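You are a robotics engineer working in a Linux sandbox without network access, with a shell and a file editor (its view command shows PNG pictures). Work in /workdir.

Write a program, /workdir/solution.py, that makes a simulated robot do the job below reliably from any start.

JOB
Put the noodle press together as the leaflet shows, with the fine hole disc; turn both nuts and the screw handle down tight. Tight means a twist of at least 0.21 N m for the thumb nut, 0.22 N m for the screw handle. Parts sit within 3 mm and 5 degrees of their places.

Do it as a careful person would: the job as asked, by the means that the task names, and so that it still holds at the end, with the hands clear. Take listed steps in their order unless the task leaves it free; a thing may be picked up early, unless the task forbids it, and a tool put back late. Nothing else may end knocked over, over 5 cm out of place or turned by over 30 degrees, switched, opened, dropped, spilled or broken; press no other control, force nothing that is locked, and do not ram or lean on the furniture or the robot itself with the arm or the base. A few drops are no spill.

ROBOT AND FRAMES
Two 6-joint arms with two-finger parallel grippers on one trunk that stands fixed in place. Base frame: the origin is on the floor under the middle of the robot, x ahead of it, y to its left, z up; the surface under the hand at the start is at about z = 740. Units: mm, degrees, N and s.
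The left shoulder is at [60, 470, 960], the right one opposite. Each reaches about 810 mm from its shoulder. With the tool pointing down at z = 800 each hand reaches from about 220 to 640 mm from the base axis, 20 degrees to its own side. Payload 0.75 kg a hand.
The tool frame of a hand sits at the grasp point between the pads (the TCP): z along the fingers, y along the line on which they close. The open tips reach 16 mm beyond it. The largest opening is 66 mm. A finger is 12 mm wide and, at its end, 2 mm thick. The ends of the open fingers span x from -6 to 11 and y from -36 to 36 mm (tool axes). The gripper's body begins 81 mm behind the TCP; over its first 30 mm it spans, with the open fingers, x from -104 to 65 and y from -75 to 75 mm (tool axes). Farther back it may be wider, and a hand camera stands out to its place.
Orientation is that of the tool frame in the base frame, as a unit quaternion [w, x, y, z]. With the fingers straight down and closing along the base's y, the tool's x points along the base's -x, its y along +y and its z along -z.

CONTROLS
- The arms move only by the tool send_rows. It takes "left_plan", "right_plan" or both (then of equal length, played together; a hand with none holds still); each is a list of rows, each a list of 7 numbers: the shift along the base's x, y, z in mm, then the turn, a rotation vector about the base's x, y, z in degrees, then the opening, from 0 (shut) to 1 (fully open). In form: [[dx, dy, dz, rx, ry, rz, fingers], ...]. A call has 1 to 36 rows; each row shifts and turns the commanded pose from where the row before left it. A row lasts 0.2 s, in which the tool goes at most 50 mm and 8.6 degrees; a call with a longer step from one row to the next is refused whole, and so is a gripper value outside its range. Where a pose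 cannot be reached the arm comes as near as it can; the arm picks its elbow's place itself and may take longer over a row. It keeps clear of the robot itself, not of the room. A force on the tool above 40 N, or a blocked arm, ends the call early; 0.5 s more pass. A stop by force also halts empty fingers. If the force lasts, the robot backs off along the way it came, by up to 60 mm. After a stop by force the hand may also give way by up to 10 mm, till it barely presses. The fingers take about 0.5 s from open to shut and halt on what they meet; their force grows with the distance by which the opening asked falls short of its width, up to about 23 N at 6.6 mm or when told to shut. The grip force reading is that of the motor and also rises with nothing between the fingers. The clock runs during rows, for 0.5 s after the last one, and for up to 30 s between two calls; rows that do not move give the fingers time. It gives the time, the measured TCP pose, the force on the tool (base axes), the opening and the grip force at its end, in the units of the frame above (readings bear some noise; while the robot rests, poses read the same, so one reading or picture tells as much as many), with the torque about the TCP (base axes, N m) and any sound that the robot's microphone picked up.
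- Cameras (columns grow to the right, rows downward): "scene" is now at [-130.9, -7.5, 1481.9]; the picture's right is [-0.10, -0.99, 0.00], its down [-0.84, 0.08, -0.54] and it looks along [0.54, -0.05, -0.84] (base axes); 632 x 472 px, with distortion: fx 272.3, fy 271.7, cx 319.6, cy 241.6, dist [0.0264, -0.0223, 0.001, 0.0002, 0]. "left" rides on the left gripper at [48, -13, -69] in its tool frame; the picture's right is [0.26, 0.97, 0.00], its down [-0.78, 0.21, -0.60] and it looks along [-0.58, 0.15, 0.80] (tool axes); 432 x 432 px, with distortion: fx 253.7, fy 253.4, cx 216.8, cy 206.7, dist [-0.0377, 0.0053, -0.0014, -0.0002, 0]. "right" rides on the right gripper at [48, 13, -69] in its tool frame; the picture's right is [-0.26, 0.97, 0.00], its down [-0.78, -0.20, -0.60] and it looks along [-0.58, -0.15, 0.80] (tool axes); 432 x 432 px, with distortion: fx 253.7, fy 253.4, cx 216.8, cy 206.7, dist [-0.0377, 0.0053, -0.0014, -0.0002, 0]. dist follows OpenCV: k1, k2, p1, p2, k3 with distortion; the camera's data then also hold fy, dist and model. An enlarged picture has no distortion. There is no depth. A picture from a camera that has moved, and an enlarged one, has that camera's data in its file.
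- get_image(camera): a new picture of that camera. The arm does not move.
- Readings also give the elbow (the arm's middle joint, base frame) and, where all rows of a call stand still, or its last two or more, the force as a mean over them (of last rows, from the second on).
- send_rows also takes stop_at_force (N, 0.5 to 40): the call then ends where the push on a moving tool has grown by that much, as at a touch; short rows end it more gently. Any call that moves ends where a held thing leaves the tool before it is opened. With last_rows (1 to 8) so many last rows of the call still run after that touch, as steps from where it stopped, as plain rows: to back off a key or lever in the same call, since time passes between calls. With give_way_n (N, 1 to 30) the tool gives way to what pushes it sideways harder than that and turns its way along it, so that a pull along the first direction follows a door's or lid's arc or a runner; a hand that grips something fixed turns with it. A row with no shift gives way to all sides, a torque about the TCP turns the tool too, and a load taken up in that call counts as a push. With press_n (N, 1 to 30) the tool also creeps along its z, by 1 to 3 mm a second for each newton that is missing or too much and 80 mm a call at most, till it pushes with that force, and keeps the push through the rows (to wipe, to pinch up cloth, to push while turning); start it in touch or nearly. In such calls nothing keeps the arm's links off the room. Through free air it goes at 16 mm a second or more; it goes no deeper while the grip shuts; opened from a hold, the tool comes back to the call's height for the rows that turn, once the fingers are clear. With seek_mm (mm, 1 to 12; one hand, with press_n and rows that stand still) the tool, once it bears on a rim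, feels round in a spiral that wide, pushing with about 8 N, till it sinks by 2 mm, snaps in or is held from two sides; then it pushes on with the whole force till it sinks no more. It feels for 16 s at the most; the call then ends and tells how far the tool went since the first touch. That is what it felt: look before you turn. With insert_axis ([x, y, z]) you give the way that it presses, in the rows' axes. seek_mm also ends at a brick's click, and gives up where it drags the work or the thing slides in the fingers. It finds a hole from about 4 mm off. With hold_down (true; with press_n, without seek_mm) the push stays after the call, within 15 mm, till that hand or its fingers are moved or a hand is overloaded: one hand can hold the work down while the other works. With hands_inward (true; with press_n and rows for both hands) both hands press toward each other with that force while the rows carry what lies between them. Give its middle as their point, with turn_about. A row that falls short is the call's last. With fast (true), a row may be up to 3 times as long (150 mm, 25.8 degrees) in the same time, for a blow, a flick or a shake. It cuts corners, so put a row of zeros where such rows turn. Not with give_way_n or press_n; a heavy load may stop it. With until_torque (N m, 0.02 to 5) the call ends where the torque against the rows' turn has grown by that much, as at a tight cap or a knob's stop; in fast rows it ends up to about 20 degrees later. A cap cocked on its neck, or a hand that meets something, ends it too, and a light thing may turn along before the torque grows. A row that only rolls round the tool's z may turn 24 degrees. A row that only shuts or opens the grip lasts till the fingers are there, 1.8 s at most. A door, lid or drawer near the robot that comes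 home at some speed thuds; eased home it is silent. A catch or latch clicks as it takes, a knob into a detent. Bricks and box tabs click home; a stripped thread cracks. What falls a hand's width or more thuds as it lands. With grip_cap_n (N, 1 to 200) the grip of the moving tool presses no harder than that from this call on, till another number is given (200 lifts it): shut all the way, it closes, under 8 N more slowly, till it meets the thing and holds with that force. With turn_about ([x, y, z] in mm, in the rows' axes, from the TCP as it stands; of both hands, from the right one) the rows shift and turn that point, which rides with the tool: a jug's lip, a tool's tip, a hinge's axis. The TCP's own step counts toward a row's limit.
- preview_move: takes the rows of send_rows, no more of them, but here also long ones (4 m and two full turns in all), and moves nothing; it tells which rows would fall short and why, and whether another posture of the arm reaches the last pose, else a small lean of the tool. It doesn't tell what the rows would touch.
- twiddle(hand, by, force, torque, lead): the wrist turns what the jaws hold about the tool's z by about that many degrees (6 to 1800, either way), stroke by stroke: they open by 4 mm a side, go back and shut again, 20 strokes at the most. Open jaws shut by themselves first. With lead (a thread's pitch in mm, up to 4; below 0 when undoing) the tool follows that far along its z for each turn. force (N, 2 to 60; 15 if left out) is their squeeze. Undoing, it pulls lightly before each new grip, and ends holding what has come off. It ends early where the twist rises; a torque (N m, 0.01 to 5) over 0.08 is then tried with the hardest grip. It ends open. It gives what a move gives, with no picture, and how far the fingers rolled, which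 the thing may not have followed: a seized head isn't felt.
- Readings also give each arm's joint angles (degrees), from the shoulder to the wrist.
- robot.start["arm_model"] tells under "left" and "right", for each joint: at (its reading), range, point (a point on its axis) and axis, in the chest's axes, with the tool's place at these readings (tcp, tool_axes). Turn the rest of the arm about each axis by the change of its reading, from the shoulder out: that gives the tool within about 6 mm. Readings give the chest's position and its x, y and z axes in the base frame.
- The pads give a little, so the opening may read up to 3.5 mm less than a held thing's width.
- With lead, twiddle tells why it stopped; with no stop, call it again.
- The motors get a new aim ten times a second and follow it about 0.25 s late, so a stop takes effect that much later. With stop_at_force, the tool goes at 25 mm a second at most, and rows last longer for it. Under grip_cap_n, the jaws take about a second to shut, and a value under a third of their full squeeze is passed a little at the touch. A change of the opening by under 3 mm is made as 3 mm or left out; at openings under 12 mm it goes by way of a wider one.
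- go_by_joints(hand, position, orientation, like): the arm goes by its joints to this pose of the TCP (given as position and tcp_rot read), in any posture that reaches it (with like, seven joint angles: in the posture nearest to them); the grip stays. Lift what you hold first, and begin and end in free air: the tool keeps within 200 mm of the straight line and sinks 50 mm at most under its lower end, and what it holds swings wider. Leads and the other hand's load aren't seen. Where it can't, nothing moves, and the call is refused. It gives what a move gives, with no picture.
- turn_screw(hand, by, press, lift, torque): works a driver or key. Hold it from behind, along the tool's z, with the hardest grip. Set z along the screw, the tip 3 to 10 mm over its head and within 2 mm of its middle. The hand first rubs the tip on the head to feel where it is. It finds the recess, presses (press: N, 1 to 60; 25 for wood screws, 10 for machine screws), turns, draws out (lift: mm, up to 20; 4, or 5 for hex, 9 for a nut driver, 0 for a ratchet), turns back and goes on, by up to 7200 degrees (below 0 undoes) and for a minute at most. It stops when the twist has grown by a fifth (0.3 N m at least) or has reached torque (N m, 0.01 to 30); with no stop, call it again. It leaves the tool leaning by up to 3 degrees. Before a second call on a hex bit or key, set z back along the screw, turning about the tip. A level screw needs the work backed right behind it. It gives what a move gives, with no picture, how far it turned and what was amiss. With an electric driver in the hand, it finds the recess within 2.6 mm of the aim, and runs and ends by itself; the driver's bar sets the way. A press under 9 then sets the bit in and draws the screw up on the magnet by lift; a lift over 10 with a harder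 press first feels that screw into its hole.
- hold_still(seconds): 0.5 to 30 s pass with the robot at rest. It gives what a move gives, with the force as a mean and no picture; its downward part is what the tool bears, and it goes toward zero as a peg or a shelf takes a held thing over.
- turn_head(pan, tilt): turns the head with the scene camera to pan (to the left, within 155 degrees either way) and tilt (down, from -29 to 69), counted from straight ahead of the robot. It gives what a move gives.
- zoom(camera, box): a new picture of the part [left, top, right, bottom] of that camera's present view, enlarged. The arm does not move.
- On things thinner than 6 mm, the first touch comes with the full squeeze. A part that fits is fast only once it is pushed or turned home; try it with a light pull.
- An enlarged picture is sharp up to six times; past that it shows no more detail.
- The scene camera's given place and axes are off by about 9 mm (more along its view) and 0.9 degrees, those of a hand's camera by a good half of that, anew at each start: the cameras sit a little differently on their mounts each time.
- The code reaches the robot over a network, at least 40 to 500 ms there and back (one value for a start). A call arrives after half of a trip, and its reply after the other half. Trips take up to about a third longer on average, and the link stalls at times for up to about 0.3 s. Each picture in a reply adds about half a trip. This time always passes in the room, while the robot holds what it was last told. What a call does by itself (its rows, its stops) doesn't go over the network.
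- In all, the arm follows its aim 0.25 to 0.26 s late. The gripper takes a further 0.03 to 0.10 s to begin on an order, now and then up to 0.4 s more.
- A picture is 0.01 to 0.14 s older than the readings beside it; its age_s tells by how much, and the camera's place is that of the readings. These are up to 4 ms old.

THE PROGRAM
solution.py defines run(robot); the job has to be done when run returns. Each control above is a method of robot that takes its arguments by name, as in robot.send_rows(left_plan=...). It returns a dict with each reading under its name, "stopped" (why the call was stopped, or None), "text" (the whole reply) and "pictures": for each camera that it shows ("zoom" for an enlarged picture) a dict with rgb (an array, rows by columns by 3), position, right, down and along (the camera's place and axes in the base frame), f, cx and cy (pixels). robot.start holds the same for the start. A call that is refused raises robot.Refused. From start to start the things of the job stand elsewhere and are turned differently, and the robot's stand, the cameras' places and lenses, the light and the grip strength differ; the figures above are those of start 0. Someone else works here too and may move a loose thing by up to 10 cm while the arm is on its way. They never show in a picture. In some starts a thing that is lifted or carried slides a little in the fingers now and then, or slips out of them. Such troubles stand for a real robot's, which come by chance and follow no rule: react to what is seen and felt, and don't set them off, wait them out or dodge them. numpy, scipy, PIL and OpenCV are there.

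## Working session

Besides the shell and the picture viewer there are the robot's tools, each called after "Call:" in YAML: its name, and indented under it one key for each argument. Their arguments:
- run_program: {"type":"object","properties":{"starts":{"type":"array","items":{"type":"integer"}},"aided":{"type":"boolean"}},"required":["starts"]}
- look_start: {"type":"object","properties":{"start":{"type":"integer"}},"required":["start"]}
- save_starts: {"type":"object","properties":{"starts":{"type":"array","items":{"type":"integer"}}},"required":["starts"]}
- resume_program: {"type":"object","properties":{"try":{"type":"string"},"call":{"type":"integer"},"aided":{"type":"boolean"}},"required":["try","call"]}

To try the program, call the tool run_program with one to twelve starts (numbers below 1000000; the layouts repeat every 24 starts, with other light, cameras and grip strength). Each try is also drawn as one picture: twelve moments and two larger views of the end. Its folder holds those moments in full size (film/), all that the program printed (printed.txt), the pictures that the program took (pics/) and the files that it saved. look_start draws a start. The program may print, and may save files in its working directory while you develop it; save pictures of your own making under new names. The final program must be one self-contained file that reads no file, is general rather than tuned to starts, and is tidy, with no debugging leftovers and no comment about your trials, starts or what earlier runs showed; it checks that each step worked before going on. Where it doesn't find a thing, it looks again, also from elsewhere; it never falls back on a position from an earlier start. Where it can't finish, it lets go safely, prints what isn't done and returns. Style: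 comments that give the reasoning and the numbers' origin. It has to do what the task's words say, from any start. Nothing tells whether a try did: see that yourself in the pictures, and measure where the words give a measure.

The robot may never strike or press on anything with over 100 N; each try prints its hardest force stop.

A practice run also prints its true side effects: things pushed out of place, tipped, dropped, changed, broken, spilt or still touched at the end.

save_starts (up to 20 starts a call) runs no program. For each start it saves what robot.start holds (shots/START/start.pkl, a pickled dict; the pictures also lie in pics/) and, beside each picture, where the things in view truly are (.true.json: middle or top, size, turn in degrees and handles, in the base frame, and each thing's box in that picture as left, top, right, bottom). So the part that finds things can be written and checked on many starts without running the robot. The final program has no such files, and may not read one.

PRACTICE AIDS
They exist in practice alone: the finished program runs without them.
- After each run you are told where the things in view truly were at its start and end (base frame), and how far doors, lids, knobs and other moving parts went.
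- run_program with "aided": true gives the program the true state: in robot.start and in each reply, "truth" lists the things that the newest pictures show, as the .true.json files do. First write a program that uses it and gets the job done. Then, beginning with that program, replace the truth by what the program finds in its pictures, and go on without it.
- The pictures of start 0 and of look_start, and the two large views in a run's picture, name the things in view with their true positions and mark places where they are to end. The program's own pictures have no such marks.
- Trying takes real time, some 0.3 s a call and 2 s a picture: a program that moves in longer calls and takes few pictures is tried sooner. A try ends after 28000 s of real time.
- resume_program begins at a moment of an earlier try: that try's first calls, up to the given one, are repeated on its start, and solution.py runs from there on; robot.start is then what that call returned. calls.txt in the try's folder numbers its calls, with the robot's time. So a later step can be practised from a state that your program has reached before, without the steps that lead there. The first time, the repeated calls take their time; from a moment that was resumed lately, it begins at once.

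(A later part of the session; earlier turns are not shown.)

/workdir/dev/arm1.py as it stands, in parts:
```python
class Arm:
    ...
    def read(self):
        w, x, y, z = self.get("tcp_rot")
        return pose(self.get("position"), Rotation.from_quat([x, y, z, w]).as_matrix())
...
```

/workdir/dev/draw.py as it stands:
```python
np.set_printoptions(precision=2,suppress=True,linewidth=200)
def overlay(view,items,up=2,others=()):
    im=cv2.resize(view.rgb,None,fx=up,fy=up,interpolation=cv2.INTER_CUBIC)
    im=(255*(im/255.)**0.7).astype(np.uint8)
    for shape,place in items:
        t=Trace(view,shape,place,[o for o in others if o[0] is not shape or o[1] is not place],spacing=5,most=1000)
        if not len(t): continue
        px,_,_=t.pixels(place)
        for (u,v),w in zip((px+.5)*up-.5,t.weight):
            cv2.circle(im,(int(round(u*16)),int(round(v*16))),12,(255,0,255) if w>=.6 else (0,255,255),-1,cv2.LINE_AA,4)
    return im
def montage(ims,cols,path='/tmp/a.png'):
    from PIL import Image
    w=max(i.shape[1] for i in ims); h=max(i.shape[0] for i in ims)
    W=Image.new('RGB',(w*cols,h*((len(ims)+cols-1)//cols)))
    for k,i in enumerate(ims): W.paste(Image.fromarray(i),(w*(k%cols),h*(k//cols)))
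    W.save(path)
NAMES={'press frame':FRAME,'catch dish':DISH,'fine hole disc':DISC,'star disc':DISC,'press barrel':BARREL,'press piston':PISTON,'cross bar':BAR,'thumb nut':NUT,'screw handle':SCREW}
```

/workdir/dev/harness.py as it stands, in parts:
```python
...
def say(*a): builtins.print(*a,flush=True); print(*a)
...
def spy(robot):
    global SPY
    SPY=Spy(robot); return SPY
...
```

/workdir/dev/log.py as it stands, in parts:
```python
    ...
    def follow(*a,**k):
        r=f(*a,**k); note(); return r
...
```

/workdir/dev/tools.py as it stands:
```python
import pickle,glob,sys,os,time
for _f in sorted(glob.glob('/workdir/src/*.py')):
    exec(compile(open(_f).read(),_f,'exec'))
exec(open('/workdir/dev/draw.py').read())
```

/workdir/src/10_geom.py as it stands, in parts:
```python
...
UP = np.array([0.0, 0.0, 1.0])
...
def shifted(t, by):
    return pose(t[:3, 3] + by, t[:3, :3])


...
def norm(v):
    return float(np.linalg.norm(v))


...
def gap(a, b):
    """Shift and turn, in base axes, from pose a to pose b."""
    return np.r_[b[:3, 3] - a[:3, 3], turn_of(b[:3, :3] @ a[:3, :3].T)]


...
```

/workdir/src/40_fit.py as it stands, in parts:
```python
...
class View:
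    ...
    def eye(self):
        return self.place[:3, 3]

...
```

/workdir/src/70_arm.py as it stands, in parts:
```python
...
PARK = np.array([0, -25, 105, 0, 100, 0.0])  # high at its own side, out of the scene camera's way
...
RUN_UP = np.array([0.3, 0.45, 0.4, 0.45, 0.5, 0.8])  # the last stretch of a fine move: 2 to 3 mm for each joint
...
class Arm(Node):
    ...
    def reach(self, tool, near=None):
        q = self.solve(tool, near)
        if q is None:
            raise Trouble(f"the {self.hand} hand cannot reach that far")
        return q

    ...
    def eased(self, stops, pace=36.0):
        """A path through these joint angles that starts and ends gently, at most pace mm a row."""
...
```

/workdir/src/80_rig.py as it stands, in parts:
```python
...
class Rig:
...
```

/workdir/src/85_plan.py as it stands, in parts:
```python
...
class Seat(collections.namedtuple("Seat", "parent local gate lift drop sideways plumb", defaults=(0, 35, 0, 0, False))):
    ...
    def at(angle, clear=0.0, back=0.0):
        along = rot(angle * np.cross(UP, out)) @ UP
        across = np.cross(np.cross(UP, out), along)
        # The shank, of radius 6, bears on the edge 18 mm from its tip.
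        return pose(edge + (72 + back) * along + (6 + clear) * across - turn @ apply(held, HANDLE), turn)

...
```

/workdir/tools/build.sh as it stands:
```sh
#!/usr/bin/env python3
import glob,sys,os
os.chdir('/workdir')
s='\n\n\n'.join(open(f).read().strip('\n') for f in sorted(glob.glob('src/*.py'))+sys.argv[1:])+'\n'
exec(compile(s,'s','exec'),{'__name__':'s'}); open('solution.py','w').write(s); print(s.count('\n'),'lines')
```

```bash
cd /workdir && cat > dev/settle_test.py <<'E'
def run(robot):
    rig=Rig(spy(robot)); np.set_printoptions(precision=2,suppress=True,linewidth=200)
    arm=rig.arms[0]
    for a in rig.arms: a.follow(a.eased([a.goal,PARK]))
    q=np.array([-20,30,72,10,80,20.])
    arm.follow(arm.eased([arm.goal,q]))
    tool=arm.at(q); stroke=(arm.reach(shifted(tool,-10*UP),q)-q)/10
    side=np.where(abs(stroke)>0.006,np.sign(stroke),(-1,1,1,1,-1,-1))
    rng=np.random.default_rng(1); Z=np.eye(6)[5]
    def lin(qq,back,n): return list(np.linspace(qq-back,qq,n+1))
    V={'now':lambda qq:lin(qq,RUN_UP*side+3*stroke,2),
       'slow6':lambda qq:lin(qq,1.5*RUN_UP*side+3*stroke,6),
       'now+roll':lambda qq:lin(qq,(RUN_UP+3*Z)*side+3*stroke,2),
       'slow4+roll':lambda qq:lin(qq,(RUN_UP+5*Z)*side+3*stroke,4),
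       'then roll':lambda qq:lin(qq-2*Z*side,RUN_UP*side+3*stroke,2)+[qq],
       'gentle':lambda qq:[qq-(1.5*RUN_UP*side+3*stroke)*f for f in (1,1,.8,.55,.33,.17,.06,0)],
       'pause':lambda qq:[qq-(RUN_UP*side+3*stroke)*f for f in (1,1,.85,.85,.5,0)]}
    for label,f in V.items():
        E=[]
        for k in range(15):
            t=shifted(tool,rng.normal(0,.7,3)); qq=arm.reach(t,q); p=f(qq)
            arm.follow([*arm.eased([arm.goal,p[0]],15)[1:],*p],learn=0)
            E.append(np.r_[gap(t,arm.place),arm.q-qq])
        E=np.array(E[1:]); say('  %-10s'%label,'lat %.2f z %.2f'%(norm(E.std(0)[:2]),E.std(0)[2]),'rot',E.std(0)[3:6],'q',E.std(0)[6:])
E
tools/build.sh dev/harness.py dev/settle_test.py
```

```text
2758 lines
```

Call:
run_program:
  starts: [1,7,11,0]
  aided: true

```text
start 1: the program ran to its end; ended at 269 s after 108 calls; force stops 0; side effects: none; picture: runs/036_start1/film.png
truly, at the start (base frame, mm): press frame middle [390.0, 58.0, 850.0], turned 7.0 degrees; catch dish middle [620.0, 393.0, 748.0], turned -11.0 degrees; fine hole disc middle [354.0, 294.0, 753.0], turned -82.0 degrees; press barrel middle [558.0, 169.0, 770.0], turned -99.0 degrees; press piston middle [359.0, -69.0, 777.0], turned 86.0 degrees; cross bar middle [398.0, -306.0, 751.0], turned 117.0 degrees; thumb nut middle [553.0, -223.0, 748.0], turned -153.0 degrees; thumb nut middle [489.0, -177.0, 748.0], turned 157.0 degrees; screw handle middle [536.0, -85.0, 752.0], turned -69.0 degrees; star disc middle [350.0, 190.0, 753.0], turned -90.0 degrees
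truly, at the end (base frame, mm): press frame middle [390.0, 58.0, 850.0], turned 7.0 degrees; catch dish middle [620.0, 393.0, 748.0], turned -11.0 degrees; fine hole disc middle [354.0, 294.0, 753.0], turned -82.0 degrees; press barrel middle [558.0, 169.0, 770.0], turned -99.0 degrees; press piston middle [359.0, -69.0, 777.0], turned 86.0 degrees; cross bar middle [398.0, -306.0, 751.0], turned 117.0 degrees; thumb nut middle [553.0, -223.0, 748.0], turned -153.0 degrees; thumb nut middle [489.0, -177.0, 748.0], turned 157.0 degrees; screw handle middle [536.0, -85.0, 752.0], turned -69.0 degrees; star disc middle [350.0, 190.0, 753.0], turned -90.0 degrees
  now        lat 1.59 z 1.00 rot [0.08 0.15 0.15] q [0.13 0.29 0.36 0.07 0.19 0.21]
  slow6      lat 1.16 z 0.38 rot [0.2  0.13 0.22] q [0.12 0.16 0.29 0.2  0.22 0.32]
  now+roll   lat 1.44 z 1.27 rot [0.07 0.09 0.13] q [0.13 0.23 0.35 0.07 0.25 0.2 ]
  slow4+roll lat 0.99 z 0.96 rot [0.12 0.13 0.11] q [0.1  0.18 0.32 0.11 0.26 0.13]
  then roll  lat 1.32 z 1.08 rot [0.09 0.11 0.16] q [0.13 0.17 0.27 0.1  0.16 0.18]
  gentle     lat 0.91 z 0.61 rot [0.2  0.13 0.08] q [0.08 0.2  0.36 0.2  0.27 0.12]
  pause      lat 1.11 z 0.96 rot [0.17 0.15 0.14] q [0.13 0.11 0.24 0.15 0.2  0.18]

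start 7: the program ran to its end; ended at 255 s after 108 calls; force stops 0; side effects: none; picture: runs/036_start7/film.png
truly, at the start (base frame, mm): press frame middle [366.0, -89.0, 850.0], turned -173.0 degrees; catch dish middle [463.0, 290.0, 748.0], turned 50.0 degrees; fine hole disc middle [300.0, 240.0, 753.0], turned -90.0 degrees; press barrel middle [402.0, 42.0, 770.0], turned 158.0 degrees; press piston middle [296.0, -452.0, 777.0], turned 172.0 degrees; cross bar middle [437.0, -454.0, 751.0], turned -44.0 degrees; thumb nut middle [566.0, -155.0, 748.0], turned 167.0 degrees; thumb nut middle [368.0, -301.0, 748.0], turned -25.0 degrees; screw handle middle [511.0, -291.0, 752.0], turned 34.0 degrees; star disc middle [300.0, 140.0, 753.0], turned -90.0 degrees; noodle press leaflet middle [723.0, -64.0, 873.0], turned -92.0 degrees
truly, at the end (base frame, mm): press frame middle [366.0, -89.0, 850.0], turned -173.0 degrees; catch dish middle [463.0, 290.0, 748.0], turned 50.0 degrees; fine hole disc middle [300.0, 240.0, 753.0], turned -90.0 degrees; press barrel middle [402.0, 42.0, 770.0], turned 158.0 degrees; press piston middle [296.0, -452.0, 777.0], turned 172.0 degrees; cross bar middle [437.0, -454.0, 751.0], turned -44.0 degrees; thumb nut middle [566.0, -155.0, 748.0], turned 167.0 degrees; thumb nut middle [368.0, -301.0, 748.0], turned -25.0 degrees; screw handle middle [511.0, -291.0, 752.0], turned 34.0 degrees; star disc middle [300.0, 140.0, 753.0], turned -90.0 degrees
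  now        lat 1.64 z 1.30 rot [0.07 0.11 0.18] q [0.11 0.33 0.49 0.08 0.3  0.17]
  slow6      lat 1.32 z 1.21 rot [0.14 0.22 0.18] q [0.12 0.21 0.35 0.12 0.28 0.28]
  now+roll   lat 1.24 z 1.03 rot [0.11 0.1  0.15] q [0.14 0.18 0.32 0.11 0.24 0.19]
  slow4+roll lat 0.96 z 0.70 rot [0.1  0.15 0.1 ] q [0.12 0.2  0.27 0.11 0.21 0.16]
  then roll  lat 1.20 z 0.76 rot [0.09 0.1  0.08] q [0.09 0.19 0.29 0.09 0.16 0.14]
  gentle     lat 0.82 z 0.52 rot [0.09 0.13 0.15] q [0.08 0.18 0.28 0.08 0.2  0.19]
  pause      lat 1.10 z 1.19 rot [0.08 0.2  0.07] q [0.08 0.21 0.29 0.08 0.18 0.08]

start 11: the program ran to its end; ended at 262 s after 108 calls; force stops 0; side effects: none; picture: runs/036_start11/film.png
truly, at the start (base frame, mm): press frame middle [465.0, 244.0, 850.0], turned -151.0 degrees; catch dish middle [545.0, 419.0, 748.0], turned 81.0 degrees; fine hole disc middle [300.0, 440.0, 753.0], turned -90.0 degrees; press barrel middle [377.0, 68.0, 770.0], turned 92.0 degrees; press piston middle [346.0, -277.0, 777.0], turned -156.0 degrees; cross bar middle [474.0, -224.0, 751.0], turned 124.0 degrees; thumb nut middle [503.0, -14.0, 748.0], turned 78.0 degrees; thumb nut middle [470.0, 89.0, 748.0], turned -151.0 degrees; screw handle middle [398.0, -42.0, 752.0], turned -59.0 degrees; star disc middle [300.0, 340.0, 753.0], turned -90.0 degrees
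truly, at the end (base frame, mm): press frame middle [465.0, 244.0, 850.0], turned -151.0 degrees; catch dish middle [545.0, 419.0, 748.0], turned 81.0 degrees; fine hole disc middle [300.0, 440.0, 753.0], turned -90.0 degrees; press barrel middle [377.0, 68.0, 770.0], turned 92.0 degrees; press piston middle [346.0, -277.0, 777.0], turned -156.0 degrees; cross bar middle [474.0, -224.0, 751.0], turned 124.0 degrees; thumb nut middle [503.0, -14.0, 748.0], turned 78.0 degrees; thumb nut middle [470.0, 89.0, 748.0], turned -151.0 degrees; screw handle middle [398.0, -42.0, 752.0], turned -59.0 degrees; noodle press leaflet middle [740.0, 183.0, 873.0], turned -85.0 degrees; star disc middle [300.0, 340.0, 753.0], turned -90.0 degrees
  now        lat 1.52 z 0.97 rot [0.11 0.11 0.13] q [0.13 0.17 0.35 0.12 0.21 0.2 ]
  slow6      lat 1.29 z 0.73 rot [0.17 0.14 0.16] q [0.12 0.17 0.3  0.15 0.28 0.22]
  now+roll   lat 1.12 z 1.11 rot [0.1  0.1  0.11] q [0.11 0.18 0.39 0.11 0.31 0.15]
  slow4+roll lat 0.80 z 1.20 rot [0.11 0.13 0.1 ] q [0.08 0.11 0.18 0.11 0.13 0.13]
  then roll  lat 1.01 z 0.78 rot [0.1  0.09 0.09] q [0.1  0.13 0.24 0.11 0.18 0.16]
  gentle     lat 0.78 z 1.07 rot [0.17 0.14 0.11] q [0.1  0.14 0.26 0.16 0.25 0.2 ]
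  pause      lat 1.02 z 0.86 rot [0.14 0.14 0.07] q [0.07 0.18 0.22 0.13 0.19 0.1 ]

start 0: the program ran to its end; ended at 249 s after 108 calls; force stops 0; side effects: none; picture: runs/036_start0/film.png
truly, at the start (base frame, mm): press frame middle [466.0, -44.0, 850.0], turned -123.0 degrees; catch dish middle [427.0, 390.0, 748.0], turned -143.0 degrees; fine hole disc middle [300.0, 240.0, 753.0], turned -90.0 degrees; press barrel middle [298.0, 62.0, 770.0], turned 52.0 degrees; press piston middle [324.0, -210.0, 777.0], turned 111.0 degrees; cross bar middle [456.0, -425.0, 751.0], turned -172.0 degrees; thumb nut middle [421.0, -228.0, 748.0], turned 3.0 degrees; thumb nut middle [317.0, -88.0, 748.0], turned -164.0 degrees; screw handle middle [289.0, -315.0, 752.0], turned 161.0 degrees; star disc middle [300.0, 140.0, 753.0], turned -90.0 degrees
truly, at the end (base frame, mm): press frame middle [466.0, -44.0, 850.0], turned -123.0 degrees; catch dish middle [427.0, 390.0, 748.0], turned -143.0 degrees; fine hole disc middle [300.0, 240.0, 753.0], turned -90.0 degrees; press barrel middle [298.0, 62.0, 770.0], turned 52.0 degrees; press piston middle [324.0, -210.0, 777.0], turned 111.0 degrees; cross bar middle [456.0, -425.0, 751.0], turned -172.0 degrees; thumb nut middle [421.0, -228.0, 748.0], turned 3.0 degrees; thumb nut middle [317.0, -88.0, 748.0], turned -164.0 degrees; screw handle middle [289.0, -315.0, 752.0], turned 161.0 degrees; star disc middle [300.0, 140.0, 753.0], turned -90.0 degrees; noodle press leaflet middle [743.0, -51.0, 873.0], turned -91.0 degrees
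  now        lat 0.50 z 0.70 rot [0.12 0.14 0.12] q [0.05 0.17 0.22 0.1  0.2  0.17]
  slow6      lat 1.07 z 1.06 rot [0.22 0.19 0.17] q [0.08 0.22 0.24 0.2  0.21 0.21]
  now+roll   lat 0.55 z 0.41 rot [0.11 0.13 0.13] q [0.06 0.11 0.17 0.12 0.19 0.15]
  slow4+roll lat 0.74 z 1.01 rot [0.1  0.12 0.13] q [0.1  0.1  0.19 0.12 0.2  0.17]
  then roll  lat 0.39 z 0.69 rot [0.1  0.08 0.11] q [0.05 0.06 0.11 0.1  0.14 0.13]
  gentle     lat 0.54 z 0.57 rot [0.15 0.17 0.08] q [0.06 0.1  0.15 0.14 0.2  0.13]
  pause      lat 0.46 z 0.41 rot [0.11 0.1  0.18] q [0.06 0.12 0.18 0.11 0.18 0.16]
```

```bash
cd /workdir && python3 - <<'E'
s=open('dev/settle_test.py').read()
a=s.index("    V={"); b=s.index("    for label")
s=s[:a]+'''    def gen(qq,times,fs,roll=0,wig=0):
        n=len(fs); return [qq-(times*RUN_UP*side+3*stroke)*f-Z*side*roll*(n-1-k)+Z*wig*((n-1-k)%2) for k,f in enumerate(fs)]
    G=(1,1,.8,.55,.33,.17,.06,0); L=(1,1,.9,.75,.6,.45,.32,.21,.12,.06,.02,0)
    V={'gentle':lambda qq:gen(qq,1.5,G),'gentle+roll':lambda qq:gen(qq,1.5,G,1.1),'gentle+wig':lambda qq:gen(qq,1.5,G,0,1.3),
       'long':lambda qq:gen(qq,1.5,L),'long+wig':lambda qq:gen(qq,1.5,L,0,1.3),'short+wig':lambda qq:gen(qq,.8,(1,1,.6,.3,.1,0),0,1.3)}
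'''+s[b:].replace('range(15)','range(17)')
open('dev/settle_test.py','w').write(s)
E
tools/build.sh dev/harness.py dev/settle_test.py
```

```text
2756 lines
```

Call:
run_program:
  starts: [1,7,11,0]

```text
start 1: the program ran to its end; ended at 341 s after 105 calls; force stops 0; side effects: none; picture: runs/037_start1/film.png
truly, at the start (base frame, mm): press frame middle [390.0, 58.0, 850.0], turned 7.0 degrees; catch dish middle [620.0, 393.0, 748.0], turned -11.0 degrees; fine hole disc middle [354.0, 294.0, 753.0], turned -82.0 degrees; press barrel middle [558.0, 169.0, 770.0], turned -99.0 degrees; press piston middle [359.0, -69.0, 777.0], turned 86.0 degrees; cross bar middle [398.0, -306.0, 751.0], turned 117.0 degrees; thumb nut middle [553.0, -223.0, 748.0], turned -153.0 degrees; thumb nut middle [489.0, -177.0, 748.0], turned 157.0 degrees; screw handle middle [536.0, -85.0, 752.0], turned -69.0 degrees; star disc middle [350.0, 190.0, 753.0], turned -90.0 degrees
truly, at the end (base frame, mm): press frame middle [390.0, 58.0, 850.0], turned 7.0 degrees; catch dish middle [620.0, 393.0, 748.0], turned -11.0 degrees; fine hole disc middle [354.0, 294.0, 753.0], turned -82.0 degrees; press barrel middle [558.0, 169.0, 770.0], turned -99.0 degrees; press piston middle [359.0, -69.0, 777.0], turned 86.0 degrees; cross bar middle [398.0, -306.0, 751.0], turned 117.0 degrees; thumb nut middle [553.0, -223.0, 748.0], turned -153.0 degrees; thumb nut middle [489.0, -177.0, 748.0], turned 157.0 degrees; screw handle middle [536.0, -85.0, 752.0], turned -69.0 degrees; star disc middle [350.0, 190.0, 753.0], turned -90.0 degrees
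  gentle     lat 0.89 z 1.06 rot [0.19 0.17 0.19] q [0.13 0.17 0.23 0.2  0.22 0.24]
  gentle+roll lat 0.85 z 1.11 rot [0.09 0.12 0.16] q [0.08 0.13 0.2  0.1  0.15 0.17]
  gentle+wig lat 0.77 z 0.70 rot [0.1  0.17 0.12] q [0.08 0.16 0.24 0.1  0.21 0.17]
  long       lat 0.97 z 0.91 rot [0.17 0.12 0.16] q [0.13 0.19 0.37 0.14 0.31 0.24]
  long+wig   lat 0.91 z 0.61 rot [0.14 0.14 0.12] q [0.08 0.14 0.23 0.14 0.2  0.12]
  short+wig  lat 0.79 z 0.81 rot [0.13 0.1  0.11] q [0.08 0.11 0.21 0.13 0.18 0.15]

start 7: the program ran to its end; ended at 328 s after 105 calls; force stops 0; side effects: none; picture: runs/037_start7/film.png
truly, at the start (base frame, mm): press frame middle [366.0, -89.0, 850.0], turned -173.0 degrees; catch dish middle [463.0, 290.0, 748.0], turned 50.0 degrees; fine hole disc middle [300.0, 240.0, 753.0], turned -90.0 degrees; press barrel middle [402.0, 42.0, 770.0], turned 158.0 degrees; press piston middle [296.0, -452.0, 777.0], turned 172.0 degrees; cross bar middle [437.0, -454.0, 751.0], turned -44.0 degrees; thumb nut middle [566.0, -155.0, 748.0], turned 167.0 degrees; thumb nut middle [368.0, -301.0, 748.0], turned -25.0 degrees; screw handle middle [511.0, -291.0, 752.0], turned 34.0 degrees; star disc middle [300.0, 140.0, 753.0], turned -90.0 degrees; noodle press leaflet middle [723.0, -64.0, 873.0], turned -92.0 degrees
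truly, at the end (base frame, mm): press frame middle [366.0, -89.0, 850.0], turned -173.0 degrees; catch dish middle [463.0, 290.0, 748.0], turned 50.0 degrees; fine hole disc middle [300.0, 240.0, 753.0], turned -90.0 degrees; press barrel middle [402.0, 42.0, 770.0], turned 158.0 degrees; press piston middle [296.0, -452.0, 777.0], turned 172.0 degrees; cross bar middle [437.0, -454.0, 751.0], turned -44.0 degrees; thumb nut middle [566.0, -155.0, 748.0], turned 167.0 degrees; thumb nut middle [368.0, -301.0, 748.0], turned -25.0 degrees; screw handle middle [511.0, -291.0, 752.0], turned 34.0 degrees; star disc middle [300.0, 140.0, 753.0], turned -90.0 degrees
  gentle     lat 0.89 z 0.91 rot [0.11 0.2  0.19] q [0.07 0.2  0.28 0.11 0.23 0.24]
  gentle+roll lat 0.94 z 1.12 rot [0.06 0.13 0.14] q [0.08 0.14 0.2  0.06 0.13 0.19]
  gentle+wig lat 0.95 z 0.79 rot [0.13 0.11 0.15] q [0.09 0.18 0.27 0.12 0.2  0.19]
  long       lat 0.92 z 1.08 rot [0.1  0.19 0.16] q [0.08 0.22 0.37 0.1  0.29 0.2 ]
  long+wig   lat 1.02 z 0.46 rot [0.13 0.14 0.15] q [0.1  0.16 0.27 0.1  0.19 0.16]
  short+wig  lat 0.78 z 1.30 rot [0.1  0.1  0.18] q [0.06 0.16 0.22 0.09 0.19 0.19]

start 11: the program ran to its end; ended at 335 s after 105 calls; force stops 0; side effects: none; picture: runs/037_start11/film.png
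truly, at the start (base frame, mm): press frame middle [465.0, 244.0, 850.0], turned -151.0 degrees; catch dish middle [545.0, 419.0, 748.0], turned 81.0 degrees; fine hole disc middle [300.0, 440.0, 753.0], turned -90.0 degrees; press barrel middle [377.0, 68.0, 770.0], turned 92.0 degrees; press piston middle [346.0, -277.0, 777.0], turned -156.0 degrees; cross bar middle [474.0, -224.0, 751.0], turned 124.0 degrees; thumb nut middle [503.0, -14.0, 748.0], turned 78.0 degrees; thumb nut middle [470.0, 89.0, 748.0], turned -151.0 degrees; screw handle middle [398.0, -42.0, 752.0], turned -59.0 degrees; star disc middle [300.0, 340.0, 753.0], turned -90.0 degrees
truly, at the end (base frame, mm): press frame middle [465.0, 244.0, 850.0], turned -151.0 degrees; catch dish middle [545.0, 419.0, 748.0], turned 81.0 degrees; fine hole disc middle [300.0, 440.0, 753.0], turned -90.0 degrees; press barrel middle [377.0, 68.0, 770.0], turned 92.0 degrees; press piston middle [346.0, -277.0, 777.0], turned -156.0 degrees; cross bar middle [474.0, -224.0, 751.0], turned 124.0 degrees; thumb nut middle [503.0, -14.0, 748.0], turned 78.0 degrees; thumb nut middle [470.0, 89.0, 748.0], turned -151.0 degrees; screw handle middle [398.0, -42.0, 752.0], turned -59.0 degrees; noodle press leaflet middle [740.0, 183.0, 873.0], turned -85.0 degrees; star disc middle [300.0, 340.0, 753.0], turned -90.0 degrees
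  gentle     lat 0.98 z 0.75 rot [0.18 0.12 0.24] q [0.13 0.15 0.23 0.19 0.17 0.24]
  gentle+roll lat 0.89 z 1.12 rot [0.12 0.12 0.12] q [0.08 0.11 0.23 0.1  0.18 0.16]
  gentle+wig lat 0.79 z 0.90 rot [0.1  0.14 0.15] q [0.07 0.13 0.18 0.11 0.16 0.17]
  long       lat 0.82 z 0.90 rot [0.16 0.13 0.15] q [0.07 0.2  0.32 0.14 0.23 0.2 ]
  long+wig   lat 1.11 z 0.79 rot [0.1  0.14 0.12] q [0.08 0.23 0.34 0.11 0.19 0.16]
  short+wig  lat 0.96 z 1.00 rot [0.11 0.15 0.14] q [0.09 0.17 0.28 0.12 0.26 0.2 ]

start 0: the program ran to its end; ended at 322 s after 105 calls; force stops 0; side effects: none; picture: runs/037_start0/film.png
truly, at the start (base frame, mm): press frame middle [466.0, -44.0, 850.0], turned -123.0 degrees; catch dish middle [427.0, 390.0, 748.0], turned -143.0 degrees; fine hole disc middle [300.0, 240.0, 753.0], turned -90.0 degrees; press barrel middle [298.0, 62.0, 770.0], turned 52.0 degrees; press piston middle [324.0, -210.0, 777.0], turned 111.0 degrees; cross bar middle [456.0, -425.0, 751.0], turned -172.0 degrees; thumb nut middle [421.0, -228.0, 748.0], turned 3.0 degrees; thumb nut middle [317.0, -88.0, 748.0], turned -164.0 degrees; screw handle middle [289.0, -315.0, 752.0], turned 161.0 degrees; star disc middle [300.0, 140.0, 753.0], turned -90.0 degrees
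truly, at the end (base frame, mm): press frame middle [466.0, -44.0, 850.0], turned -123.0 degrees; catch dish middle [427.0, 390.0, 748.0], turned -143.0 degrees; fine hole disc middle [300.0, 240.0, 753.0], turned -90.0 degrees; press barrel middle [298.0, 62.0, 770.0], turned 52.0 degrees; press piston middle [324.0, -210.0, 777.0], turned 111.0 degrees; cross bar middle [456.0, -425.0, 751.0], turned -172.0 degrees; thumb nut middle [421.0, -228.0, 748.0], turned 3.0 degrees; thumb nut middle [317.0, -88.0, 748.0], turned -164.0 degrees; screw handle middle [289.0, -315.0, 752.0], turned 161.0 degrees; star disc middle [300.0, 140.0, 753.0], turned -90.0 degrees
  gentle     lat 0.64 z 0.62 rot [0.14 0.17 0.13] q [0.08 0.14 0.23 0.14 0.2  0.2 ]
  gentle+roll lat 0.54 z 0.55 rot [0.12 0.09 0.08] q [0.07 0.1  0.14 0.11 0.13 0.12]
  gentle+wig lat 0.42 z 0.47 rot [0.1  0.11 0.1 ] q [0.04 0.1  0.19 0.11 0.17 0.13]
  long       lat 0.66 z 0.61 rot [0.15 0.18 0.11] q [0.08 0.19 0.3  0.14 0.29 0.19]
  long+wig   lat 0.70 z 0.39 rot [0.11 0.1  0.14] q [0.09 0.13 0.18 0.12 0.14 0.13]
  short+wig  lat 0.45 z 0.52 rot [0.13 0.1  0.18] q [0.05 0.09 0.17 0.1  0.2  0.2 ]
```

```bash
cd /workdir && cp -r src /tmp/src_ctx7 && cat src/30_parts.py && cat dev/plantest.py && sed -n 1,113p src/10_geom.py | grep -A3 "^def \|^class " | grep -v "^--" | head -120
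```

```text
# ---------------------------------------------------------------- the things of the job (sizes measured in pictures)

def can(r, z0, z1, x=0.0, wall=np.inf):
    """A block of bulk, for keeping clear: centre, half sizes, corner radius, wall thickness."""
    return x, 0, (z0 + z1) / 2, 0, 0, (z1 - z0) / 2, r, wall


def slab(low, high):
    return (*np.add(low, high) / 2, *np.subtract(high, low) / 2, 0, np.inf)


def ring_of(r, z, count=8, x=0.0):
    angle = np.arange(count) * 2 * np.pi / count
    return np.c_[x + r * np.cos(angle), r * np.sin(angle), np.full(count, z)]


def grid(xs, ys, zs):
    return np.array(list(itertools.product(xs, ys, zs)), float)


class Kind:
    """A kind of thing: its edges, its bulk, spots that show its colour, the turn after which it looks the same
    (0 for a round thing), how it lies on the table, and by how many degrees it may lie tipped after a fall."""

    def __init__(self, name, shape, bulk, spots, period=0, rest=pose(), falls=()):
        self.name, self.shape, self.spots, self.period, self.rest = name, shape.done(), spots, period, rest
        self.bulk = np.array(bulk, float)
        self.balls = np.vstack([self._skin(*block) for block in self.bulk])
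        self.lies = [spun(yaw) @ rest for yaw in range(0, max(period, 1), 6)]
        self.fallen = [spun(yaw) @ self.tipped(angle) for angle in falls for yaw in range(0, 360, 10)]

    def tipped(self, angle):
        turn = pose(turn=(angle, 0, 0))
        x, y, _ = apply(turn, self.shape.middle)
        return shifted(turn, (-x, -y, (self.shape.radius - apply(turn, self.shape.point)[:, 2]).max()))

    @staticmethod
    def _skin(x, y, z, hx, hy, hz, r, _):
        """Points (as balls of no radius) on the outside of one block."""
        def steps(half):
            return np.linspace(-half, half, int(half / 9) + 2)
        if r:
            points = np.vstack([ring_of(r, h, int(r / 3) + 6) for h in steps(hz)])
        else:
            points = grid(steps(hx), steps(hy), steps(hz))
        return np.c_[points + (x, y, z), np.zeros(len(points))]

    def lying(self, x, y, yaw=0.0):
        return upright(x, y, TABLE, yaw) @ self.rest


BASE_TOP, LEDGE, RING_TOP, BAR_SEAT, NUT_SEAT, BOSS_TOP, STUD_TOP = 14.0, 75.0, 90.0, 190.0, 204.0, 212.0, 220.0
STUD = 75.0  # from the frame's middle to a post
STAND_TOP = 12.0  # each disc is laid out on a stand
HANDLE = (0, 0, 90)  # the middle of the screw's handle, from its tip


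def frame_kind():
    s, bulk = Shape(), [slab((-95, -65, 0), (95, 65, BASE_TOP)), can(33, 70, RING_TOP, wall=5)]
    s.box((-95, -65, -1), (95, 65, BASE_TOP), 5.5, bottom=0.5)
    for x in (-STUD, STUD):
        s.rod((x, 0, 21), (x, 0, 190), 7)
        s.rod((x, 0, 191), (x, 0, 218), 3.7, 0.6, 2.5)
        s.turned([(11, 12, 0, 0), (11, 18, 0.3, 0), (7, 20, 0, 0), (7, 190, 1, 0.3), (3.6, 190, 0, 0),
                  (3.6, 219, 0, 0), (3.3, STUD_TOP, 1, 0.3), (0, STUD_TOP, 0, 0)], (x, 0))
        near, far = sorted(np.sign(x) * np.array([31, 86]))
        s.box((near, -11, 70), (far, 11, 82), 2)
        bulk += [can(7, 12, 190, x), can(4, 190, STUD_TOP, x), can(11, 12, 18, x), slab((near, -11, 70), (far, 11, 82))]
    s.turned([(19, 70, 1, 0), (33, 70, 1, 0), (33, RING_TOP, 1, 0.5), (28.4, RING_TOP, 1, 0.5), (26.3, LEDGE, 0, 0.3),
              (19, LEDGE, 1, 0.3)], closed=True)
    s.rod((0, 0, 70), (0, 0, RING_TOP), 33)
    return Kind("frame", s, bulk, {"green": grid((-85, -45, 0, 45, 85), (-55, -30, 30, 55), [BASE_TOP])}, 180)


def dish_kind():
    s = Shape()
    s.turned([(0, 0, 0, 0), (41.4, 0, 1, 0), (50.35, 16.1, 1, 0), (50.5, 17, 1, 0.5), (47.35, 17, 1, 1),
              (40.6, 1.2, 0, 1), (0, 1.2, 0, 0)])
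    return Kind("dish", s, [can(50.3, 0, 17, wall=9)], {"grey": np.r_[ring_of(44, 9, 12), ring_of(20, 1)]})


def disc_kind():
    s = Shape(1.0)
    s.turned([(0, 0, 0, 0), (23.7, 0, 1, 0), (25.5, 1.8, 1, 0), (25.5, 2.4, 1, 0), (24.9, 3, 1, 0), (0, 3, 0, 0)])
    return Kind("disc", s, [can(25.5, 0, 3)], {"brass": ring_of(21.5, 3, 12)})


def stand_kind():
    s = Shape()
    s.turned([(0, 0, 0, 0), (18, 0, 1, 0), (18, STAND_TOP, 1, 0), (0, STAND_TOP, 0, 0)])
    return Kind("stand", s, [can(18, 0, STAND_TOP)], {})


def barrel_kind():
    s = Shape()
    s.turned([(21.5, 0, 1, 0), (24, 0, 1, 0), (25, 1, 1, 0), (25, 58.5, 1, 0), (23.5, 60, 1, 0), (21.5, 60, 1, 1)],
             closed=True)
    s.rod((0, 0, 2), (0, 0, 58), 25)
    return Kind("barrel", s, [can(25, 0, 60, wall=3.5)], {"brass": np.r_[ring_of(20, 8), ring_of(20, 28)]},
                falls=[90])


def piston_kind():
    s = Shape(1.0)
    s.turned([(0, 0, 0, 0), (19.9, 0, 1, 0), (20.9, 1, 1, 0), (20.9, 19, 1, 0), (19.9, 20, 1, 0), (8.9, 20, 0, 0.4),
              (8.9, 74, 1, 0), (7.9, 75, 1, 0.3), (0, 75, 0, 0)])
    s.rod((0, 0, 2), (0, 0, 18), 20.9)
    s.rod((0, 0, 20), (0, 0, 73), 8.9)
    return Kind("piston", s, [can(20.9, 0, 20), can(8.9, 20, 75)],
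                {"grey": np.r_[ring_of(16, 10), grid((0,), (0,), (35, 45, 55, 65))]}, falls=[102])


def bar_kind():
    s = Shape()
    s.box((-92, -15, 0), (92, 15, 14), 0.2, top=0.3, bottom=0.6)
    for x in (-STUD, STUD):
        s.circle((x, 0), 4.75, 14, (0, 1), (-1, 0), 1, 1)
    s.turned([(14, 14, 0, 1), (14, 22, 1, 0.3), (8.4, 22, 1, 0.5), (6.4, 20, 0, 0), (0, 20, 0, 0)])
    s.rod((0, 0, 15), (0, 0, 21), 14)
    return Kind("bar", s, [slab((-92, -15, 0), (92, 15, 14)), can(14, 14, 22)],
                {"green": grid((-86, -60, -45, -30, 30, 45, 60, 86), (-8, 8), (10,)), "brass": ring_of(11, 22, 6)}, 180)


def nut_kind():
    s = Shape(0.8)
    s.turned([(4.3, 0, 0, 0), (9.6, 0, 1, 0), (9.6, 4.8, 0, 0), (14.83, 4.8, 0.6, 0), (14.83, 14.6, 0.6, 0),
              (13.6, 16, 0.6, 0), (4.3, 16, 1, 1)], closed=True, ribs=18)
    s.rod((0, 0, 5), (0, 0, 14.6), 14.9)
    return Kind("nut", s, [can(15, 4.4, 16), can(9.6, 0, 4.4)], {"brass": ring_of(10, 13)}, falls=[90])


def screw_kind():
    s = Shape(1.0)
    s.box((-31, -9, 81), (31, 9, 99), 6)
    s.turned([(0, 0, 0, 0), (4, 0, 1, 0), (5, 1.5, 0, 0), (5, 57, 0, 0), (11, 57, 1, 0.5), (11, 63, 1, 0.5),
              (7, 63, 0, 0.3), (7, 83, 0, 0)])
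    s.rod((0, 0, 3), (0, 0, 55), 5.56, 0.6, 4)
    s.rod((0, 0, 57), (0, 0, 63), 11)
    s.rod((0, 0, 63), (0, 0, 81), 7)
    # Lying, it rests on collar and handle, so its tip points 3 degrees up.
    return Kind("screw", s, [can(6, 0, 57), can(11, 57, 63), can(7, 63, 81), slab((-31, -9, 81), (31, 9, 99))],
                {"red": grid((-24, -12, 0, 12, 24), (0,), (87, 93)), "grey": grid((0,), (0,), (10, 25, 40, 60))},
                360, pose((0, 60, 14.1), (93, 0, 0)))


def block_kind():
    s = Shape()
    s.box((-20, -20, 0), (20, 20, 58), 0.3, top=0.4, sides=0.3)
    s.circle((0, 0), 7.5, 58, (0, 1), (-1, 0), 1, 1)
    return Kind("block", s, [slab((-20, -20, 0), (20, 20, 58))],
                {"brass": np.r_[ring_of(15, 58), ring_of(15, 12)]}, 90)


def leaflet_kind():
    """The leaning board, in its own plane: its rim, the printed grid and the dark view from above."""
    s = Shape(4.0)
    s.box((-210, 0, -2), (210, 302, 0), top=1.0)
    lines = [((x, 7), (x, 271)) for x in np.linspace(-201, 201, 6)] + [((-201, y), (201, y)) for y in (7, 139, 271)]
    patch = [(123.4, 38.7), (196.3, 38.7), (196.3, 87.8), (123.4, 87.8)]
    for weight, edges in ((0.4, lines), (1.0, zip(patch, patch[1:] + patch[:1]))):
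        for a, b in edges:
            s.line((*a, 0), (*b, 0), UP, UP, 0, 0, weight)
    return Kind("leaflet", s, [slab((-210, 0, -25), (210, 302, 0))], {"green": grid((130, 142, 178, 190), (44, 82), (0,))},
                360, pose((0, -94, 1), (61, 0, 0)))


FRAME, DISH, DISC, STAND, BARREL, PISTON, BAR, NUT, SCREW, BLOCK, LEAFLET = (make() for make in (
    frame_kind, dish_kind, disc_kind, stand_kind, barrel_kind, piston_kind, bar_kind, nut_kind, screw_kind,
    block_kind, leaflet_kind))
LEAFLET.lies = [spun(yaw) @ LEAFLET.rest for yaw in range(-120, -59, 2)]  # it faces the robot


# ---------------------------------------------------------------- the gripper (tool axes)

WIDEST, TIP = 66.0, 16.0


def finger_section(z, opening):
    """x range, inner and outer y of a finger at depth z. The fingers are wedges whose tips meet first."""
    back = TIP - z
    inner = opening / 2 - 0.1 + 0.103 * back
    return -1.8 - 0.371 * back, 8.2 + 0.17 * back, inner, inner + 1.9 + 0.447 * back


def lowest_tip(tool, opening):
    low, high, _, outer = finger_section(TIP, opening)
    return apply(tool, grid((low, high), (-outer, outer), [TIP]))[:, 2].min()


@functools.lru_cache(64)
def jaws(opening):
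    """The fingers as the hand's camera sees them."""
    s = Shape(0.7)
    for side in (-1, 1):
        def corner(z, which):
            low, high, inner, outer = finger_section(z, opening)
            x, y = ((high - 0.02 * (TIP - z), inner), (low, inner), (high + 0.02 * (TIP - z) - 0.2, outer), (low, outer))[which]
            return x, side * y, z
        inside, outside, front, back = (0, -side, -0.1), (0, side, 0.35), (1, 0, 0.2), (-1, 0, 0.35)
        s.line(corner(TIP, 0), corner(-29, 0), inside, front)
        s.line(corner(TIP, 1), corner(-39, 1), inside, back)
        s.line(corner(TIP, 2), corner(-19, 2), outside, front)
        s.line(corner(TIP, 0), corner(TIP, 1), inside, UP)
        s.line(corner(TIP, 0), corner(TIP, 2), front, UP)
        s.solid([corner(z, k) for z in (TIP, -52) for k in range(4)])
        s.solid([corner(z, k) for z in (-36, -75) for k in range(4)]
                + [(30, side * y, -52) for y in finger_section(-52, opening)[2:]])
    return s.done()


@functools.lru_cache(64)
def hand_balls(hand, opening):
    """Balls (x, y, z, radius) that fill the fingers, and those that fill the rest of the hand."""
    fingers = []
    for z in (15, 9, 2, -7, -18, -30, -42, -54, -68):
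        low, high, inner, outer = finger_section(max(z, -56), opening)
        r = min((outer - inner) / 2, 1 + (TIP - z) / 4)
        high = 29 if z < -45 else high  # near its root the finger bulges toward the camera
        fingers += [(x, side * (inner + outer) / 2, z, r) for side in (-1, 1)
                    for x in np.linspace(low + 0.7 * r, high - 0.7 * r, 3)]
    body = [(x, y, -95, 17) for x in (-21, 11) for y in np.linspace(-62, 62, 8)]
    body += [(52, 16 if hand == "right" else -16, -93, 17), (32, 0, -98, 14),  # the hand's camera on its stalk
             (-96, 0, -121, 27), (-80, 0, -138, 27), (-50, 0, -135, 20),  # the housing opposite
             (-8, 0, -130, 38), (0, 0, -165, 33), (0, 0, -200, 38)]
    return np.array(fingers), np.array(body, float)


# offline: run the planning logic on layouts, teleporting things
exec(open('/workdir/dev/tools.py').read()); exec(open('/workdir/dev/top.py').read())
exec(open('/workdir/dev/offl.py').read().split("def pano")[0].split('\n',2)[2])
LAY=pickle.load(open('/workdir/dev/lay.pkl','rb')); FK=Fake(24)
def setup(l):
    job=Job(FK); rig=job.rig
    for a in rig.arms: a.q=a.goal=PARK; a.correct(0)
    N=dict(leaflet=job.leaflet,frame=job.frame,block=job.block,dish=job.dish,barrel=job.barrel,piston=job.piston,bar=job.bar,screw=job.screw,disc=job.discs[0],star=job.discs[1],nut0=job.nuts[0],nut1=job.nuts[1])
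    for k,t in N.items(): t.put(None,l[k],flat(1)); rig.things.append(t)
    for d in job.discs:
        s=Thing(rig.belief,STAND); s.put(None,STAND.lying(*d.place[:2,3]),flat(1)); rig.things.append(s)
    return job
def randlay(seed):
    r=np.random.default_rng(seed); l0=LAY[r.integers(12)]; l={k:l0[k] for k in('leaflet','block','disc','star')}
    c=l0['leaflet'][1,3]; cy=l0['star'][1,3]-190; near=l0['star'][0,3]-25
    def fit(k,kind,xs,ys,room):
        for _ in range(2000):
            p=kind.lying(r.uniform(*xs),cy+r.uniform(*ys),r.uniform(0,360)); b=moved_balls(p,kind.balls)
            m=apply(p,kind.shape.middle)
            if b[:,0].min()>near-(15 if k!='screw' else 50) and abs(m[1])<545 and min(norm(m[:2]-(60,y)) for y in(470,-470))<720 and (inv(l['leaflet'])@[*m,1])[2]>40 and Obstacles([(KINDS[n],q) for n,q in l.items()]).room(b,False)>room: l[k]=p; return
        raise Exception(k)
    fit('frame',FRAME,(365,520),(-50,70),15); fit('dish',DISH,(420,620),(280,440),15); fit('bar',BAR,(390,630),(-420,-190),10); fit('screw',SCREW,(280,590),(-350,-40),10)
    fit('barrel',BARREL,(295,660),(-100,300),12); fit('piston',PISTON,(295,630),(-430,-50),12); fit('nut0',NUT,(305,650),(-350,50),10); fit('nut1',NUT,(305,650),(-350,50),10)
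    return l
class Done(Exception): pass
def simulate(n):
    job=setup(LAY[n] if n<12 else randlay(n)); rig=job.rig; F=job.frame; t0=time.time(); out=[]; bad=[]
    rig.near=job.discs[1].place[0,3]-70; G=globals()
    def shift(m): out.append('%s>%d,%d %s%.0f'%(m.thing.name,*m.seat.place[:2,3],m.arm.hand[0],m.cost)); m.thing.put(None,m.seat.place,flat(1))
    def carry(m,w):
        out.append('%s %s%.0f%s'%(m.thing.name,m.arm.hand[0],m.cost,'/t%.0f'%tilt_of(m.grip.hold@pose(turn=(180,0,0))) if m.thing.kind is DISH else '')); m.thing.put(m.seat.parent,m.seat.place,flat(1))
    def drag(rig,F,h): out.append('HAUL %s %d turn %.0f c%.0f'%(h.arm.hand,len(h.path)*10-10,wrap(yaw_of(h.path[-1])-yaw_of(h.path[0])),h.cost)); F.local=h.path[-1]
    def centre(rig,arm,dish,*a):
        o=list(Planner(rig,dish).options(rig.arms)); out.append('(re %s)'%('%.0f'%min(o,key=rating)[0] if o else 'NONE'))
        if not o: bad.append('no repinch%d'%len(job.done))
        if sum(rig.vantage(arm,dish.outline,230,r,but=dish) is not None for r in ((-30, 0, 30), (-150, -120, 120, 150), (-90, -60, 60, 90)))<2: bad.append('few views')
    _r=job.rehearse
    def reh(h=None):
        t=time.time(); r=_r(h)
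        if os.environ.get('V'): print('   reh',h and (h.arm.hand,len(h.path),round(h.cost,1),h.path[-1][:2,3].round(),round(yaw_of(h.path[-1])),[t.name for t in h.in_way]),r[0],round(r[1],1),'%.0fs'%(time.time()-t),flush=True)
        return r
    job.rehearse=reh
    job.shift,job.carry,G['drag'],G['centre'],G['screw_home']=shift,carry,drag,centre,lambda *a:None
    for k in range(40):
        if not job.pending(): break
        thing,seat,w=job.pending()[0]
        try:
            if job.advance(thing,seat,w):
                job.done.append(thing)
                if thing is job.screw: job.doubt_dish()
        except Trouble as t:
            bad.append(str(t)); cv2.imwrite('/tmp/f_%d.png'%n,topview(rig.layout(),'%d %s'%(n,bad),[[(rig.near,-650),(rig.near,650)],ring_of(60,0,5)[:,:2]+thing.middle[:2]])[...,::-1])
            if 'frame' in str(t): break
            thing.put(seat.parent,seat.place,flat(1))
    else: bad.append('LOOP')
    if bad or not os.environ.get('Q'): print(n,'%.0fs'%(time.time()-t0),bad,'; '.join(out),flush=True)
if __name__=='__main__':
  for n in map(int,sys.argv[1:]): simulate(n)
def rot(vector):
    return cv2.Rodrigues(np.radians(np.asarray(vector, float)))[0]


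def turn_of(matrix):
    return Rotation.from_matrix(matrix[:3, :3]).as_rotvec(degrees=True)


def pose(place=(0, 0, 0), turn=(0, 0, 0)):
    out = np.eye(4)
    out[:3, :3] = turn if np.ndim(turn) == 2 else rot(turn)
    out[:3, 3] = place
def upright(x, y, z, yaw=0.0):
    return pose((x, y, z), (0, 0, yaw))


def spun(angle):
    return upright(0, 0, 0, angle)


def inv(t):
    return pose(-t[:3, :3].T @ t[:3, 3], t[:3, :3].T)


def apply(t, points):
    return np.asarray(points, float) @ t[:3, :3].T + t[:3, 3]


def shifted(t, by):
    return pose(t[:3, 3] + by, t[:3, :3])


def turned_about(t, point, turn):
    return pose(point, turn) @ shifted(t, -point)


def rating(option):
    """Options are tuples that begin with their cost or merit."""
    return option[0]

def unit(v):
    v = np.asarray(v, float)
    return v / np.maximum(np.linalg.norm(v, axis=-1, keepdims=True), 1e-12)

def norm(v):
    return float(np.linalg.norm(v))


def wrap(angle, period=360.0):
    return (angle + period / 2) % period - period / 2


def bearing(v):
    return float(np.degrees(np.arctan2(v[1], v[0])))


def yaw_of(t):
    return bearing(t[:3, 0])


def swing(a, b):
    """The least turn that takes direction a to direction b."""
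    a, b = unit(a), unit(b)
    axis = np.cross(a, b)
def tilt_of(t):
    return norm(swing(t[:3, 2], UP))


def gap(a, b):
    """Shift and turn, in base axes, from pose a to pose b."""
    return np.r_[b[:3, 3] - a[:3, 3], turn_of(b[:3, :3] @ a[:3, :3].T)]

def nudged(t, by):
    return pose(t[:3, 3] + by[:3], rot(by[3:]) @ t[:3, :3])


def lever(arm):
    """Takes a small shift and turn about one point to the same about a point that lies arm farther."""
    out = np.eye(6)
    out[:3, 3:] = np.radians(np.cross(np.eye(3), arm)).T
def both_turned(t):
    return np.kron(np.eye(2), t[:3, :3])
```

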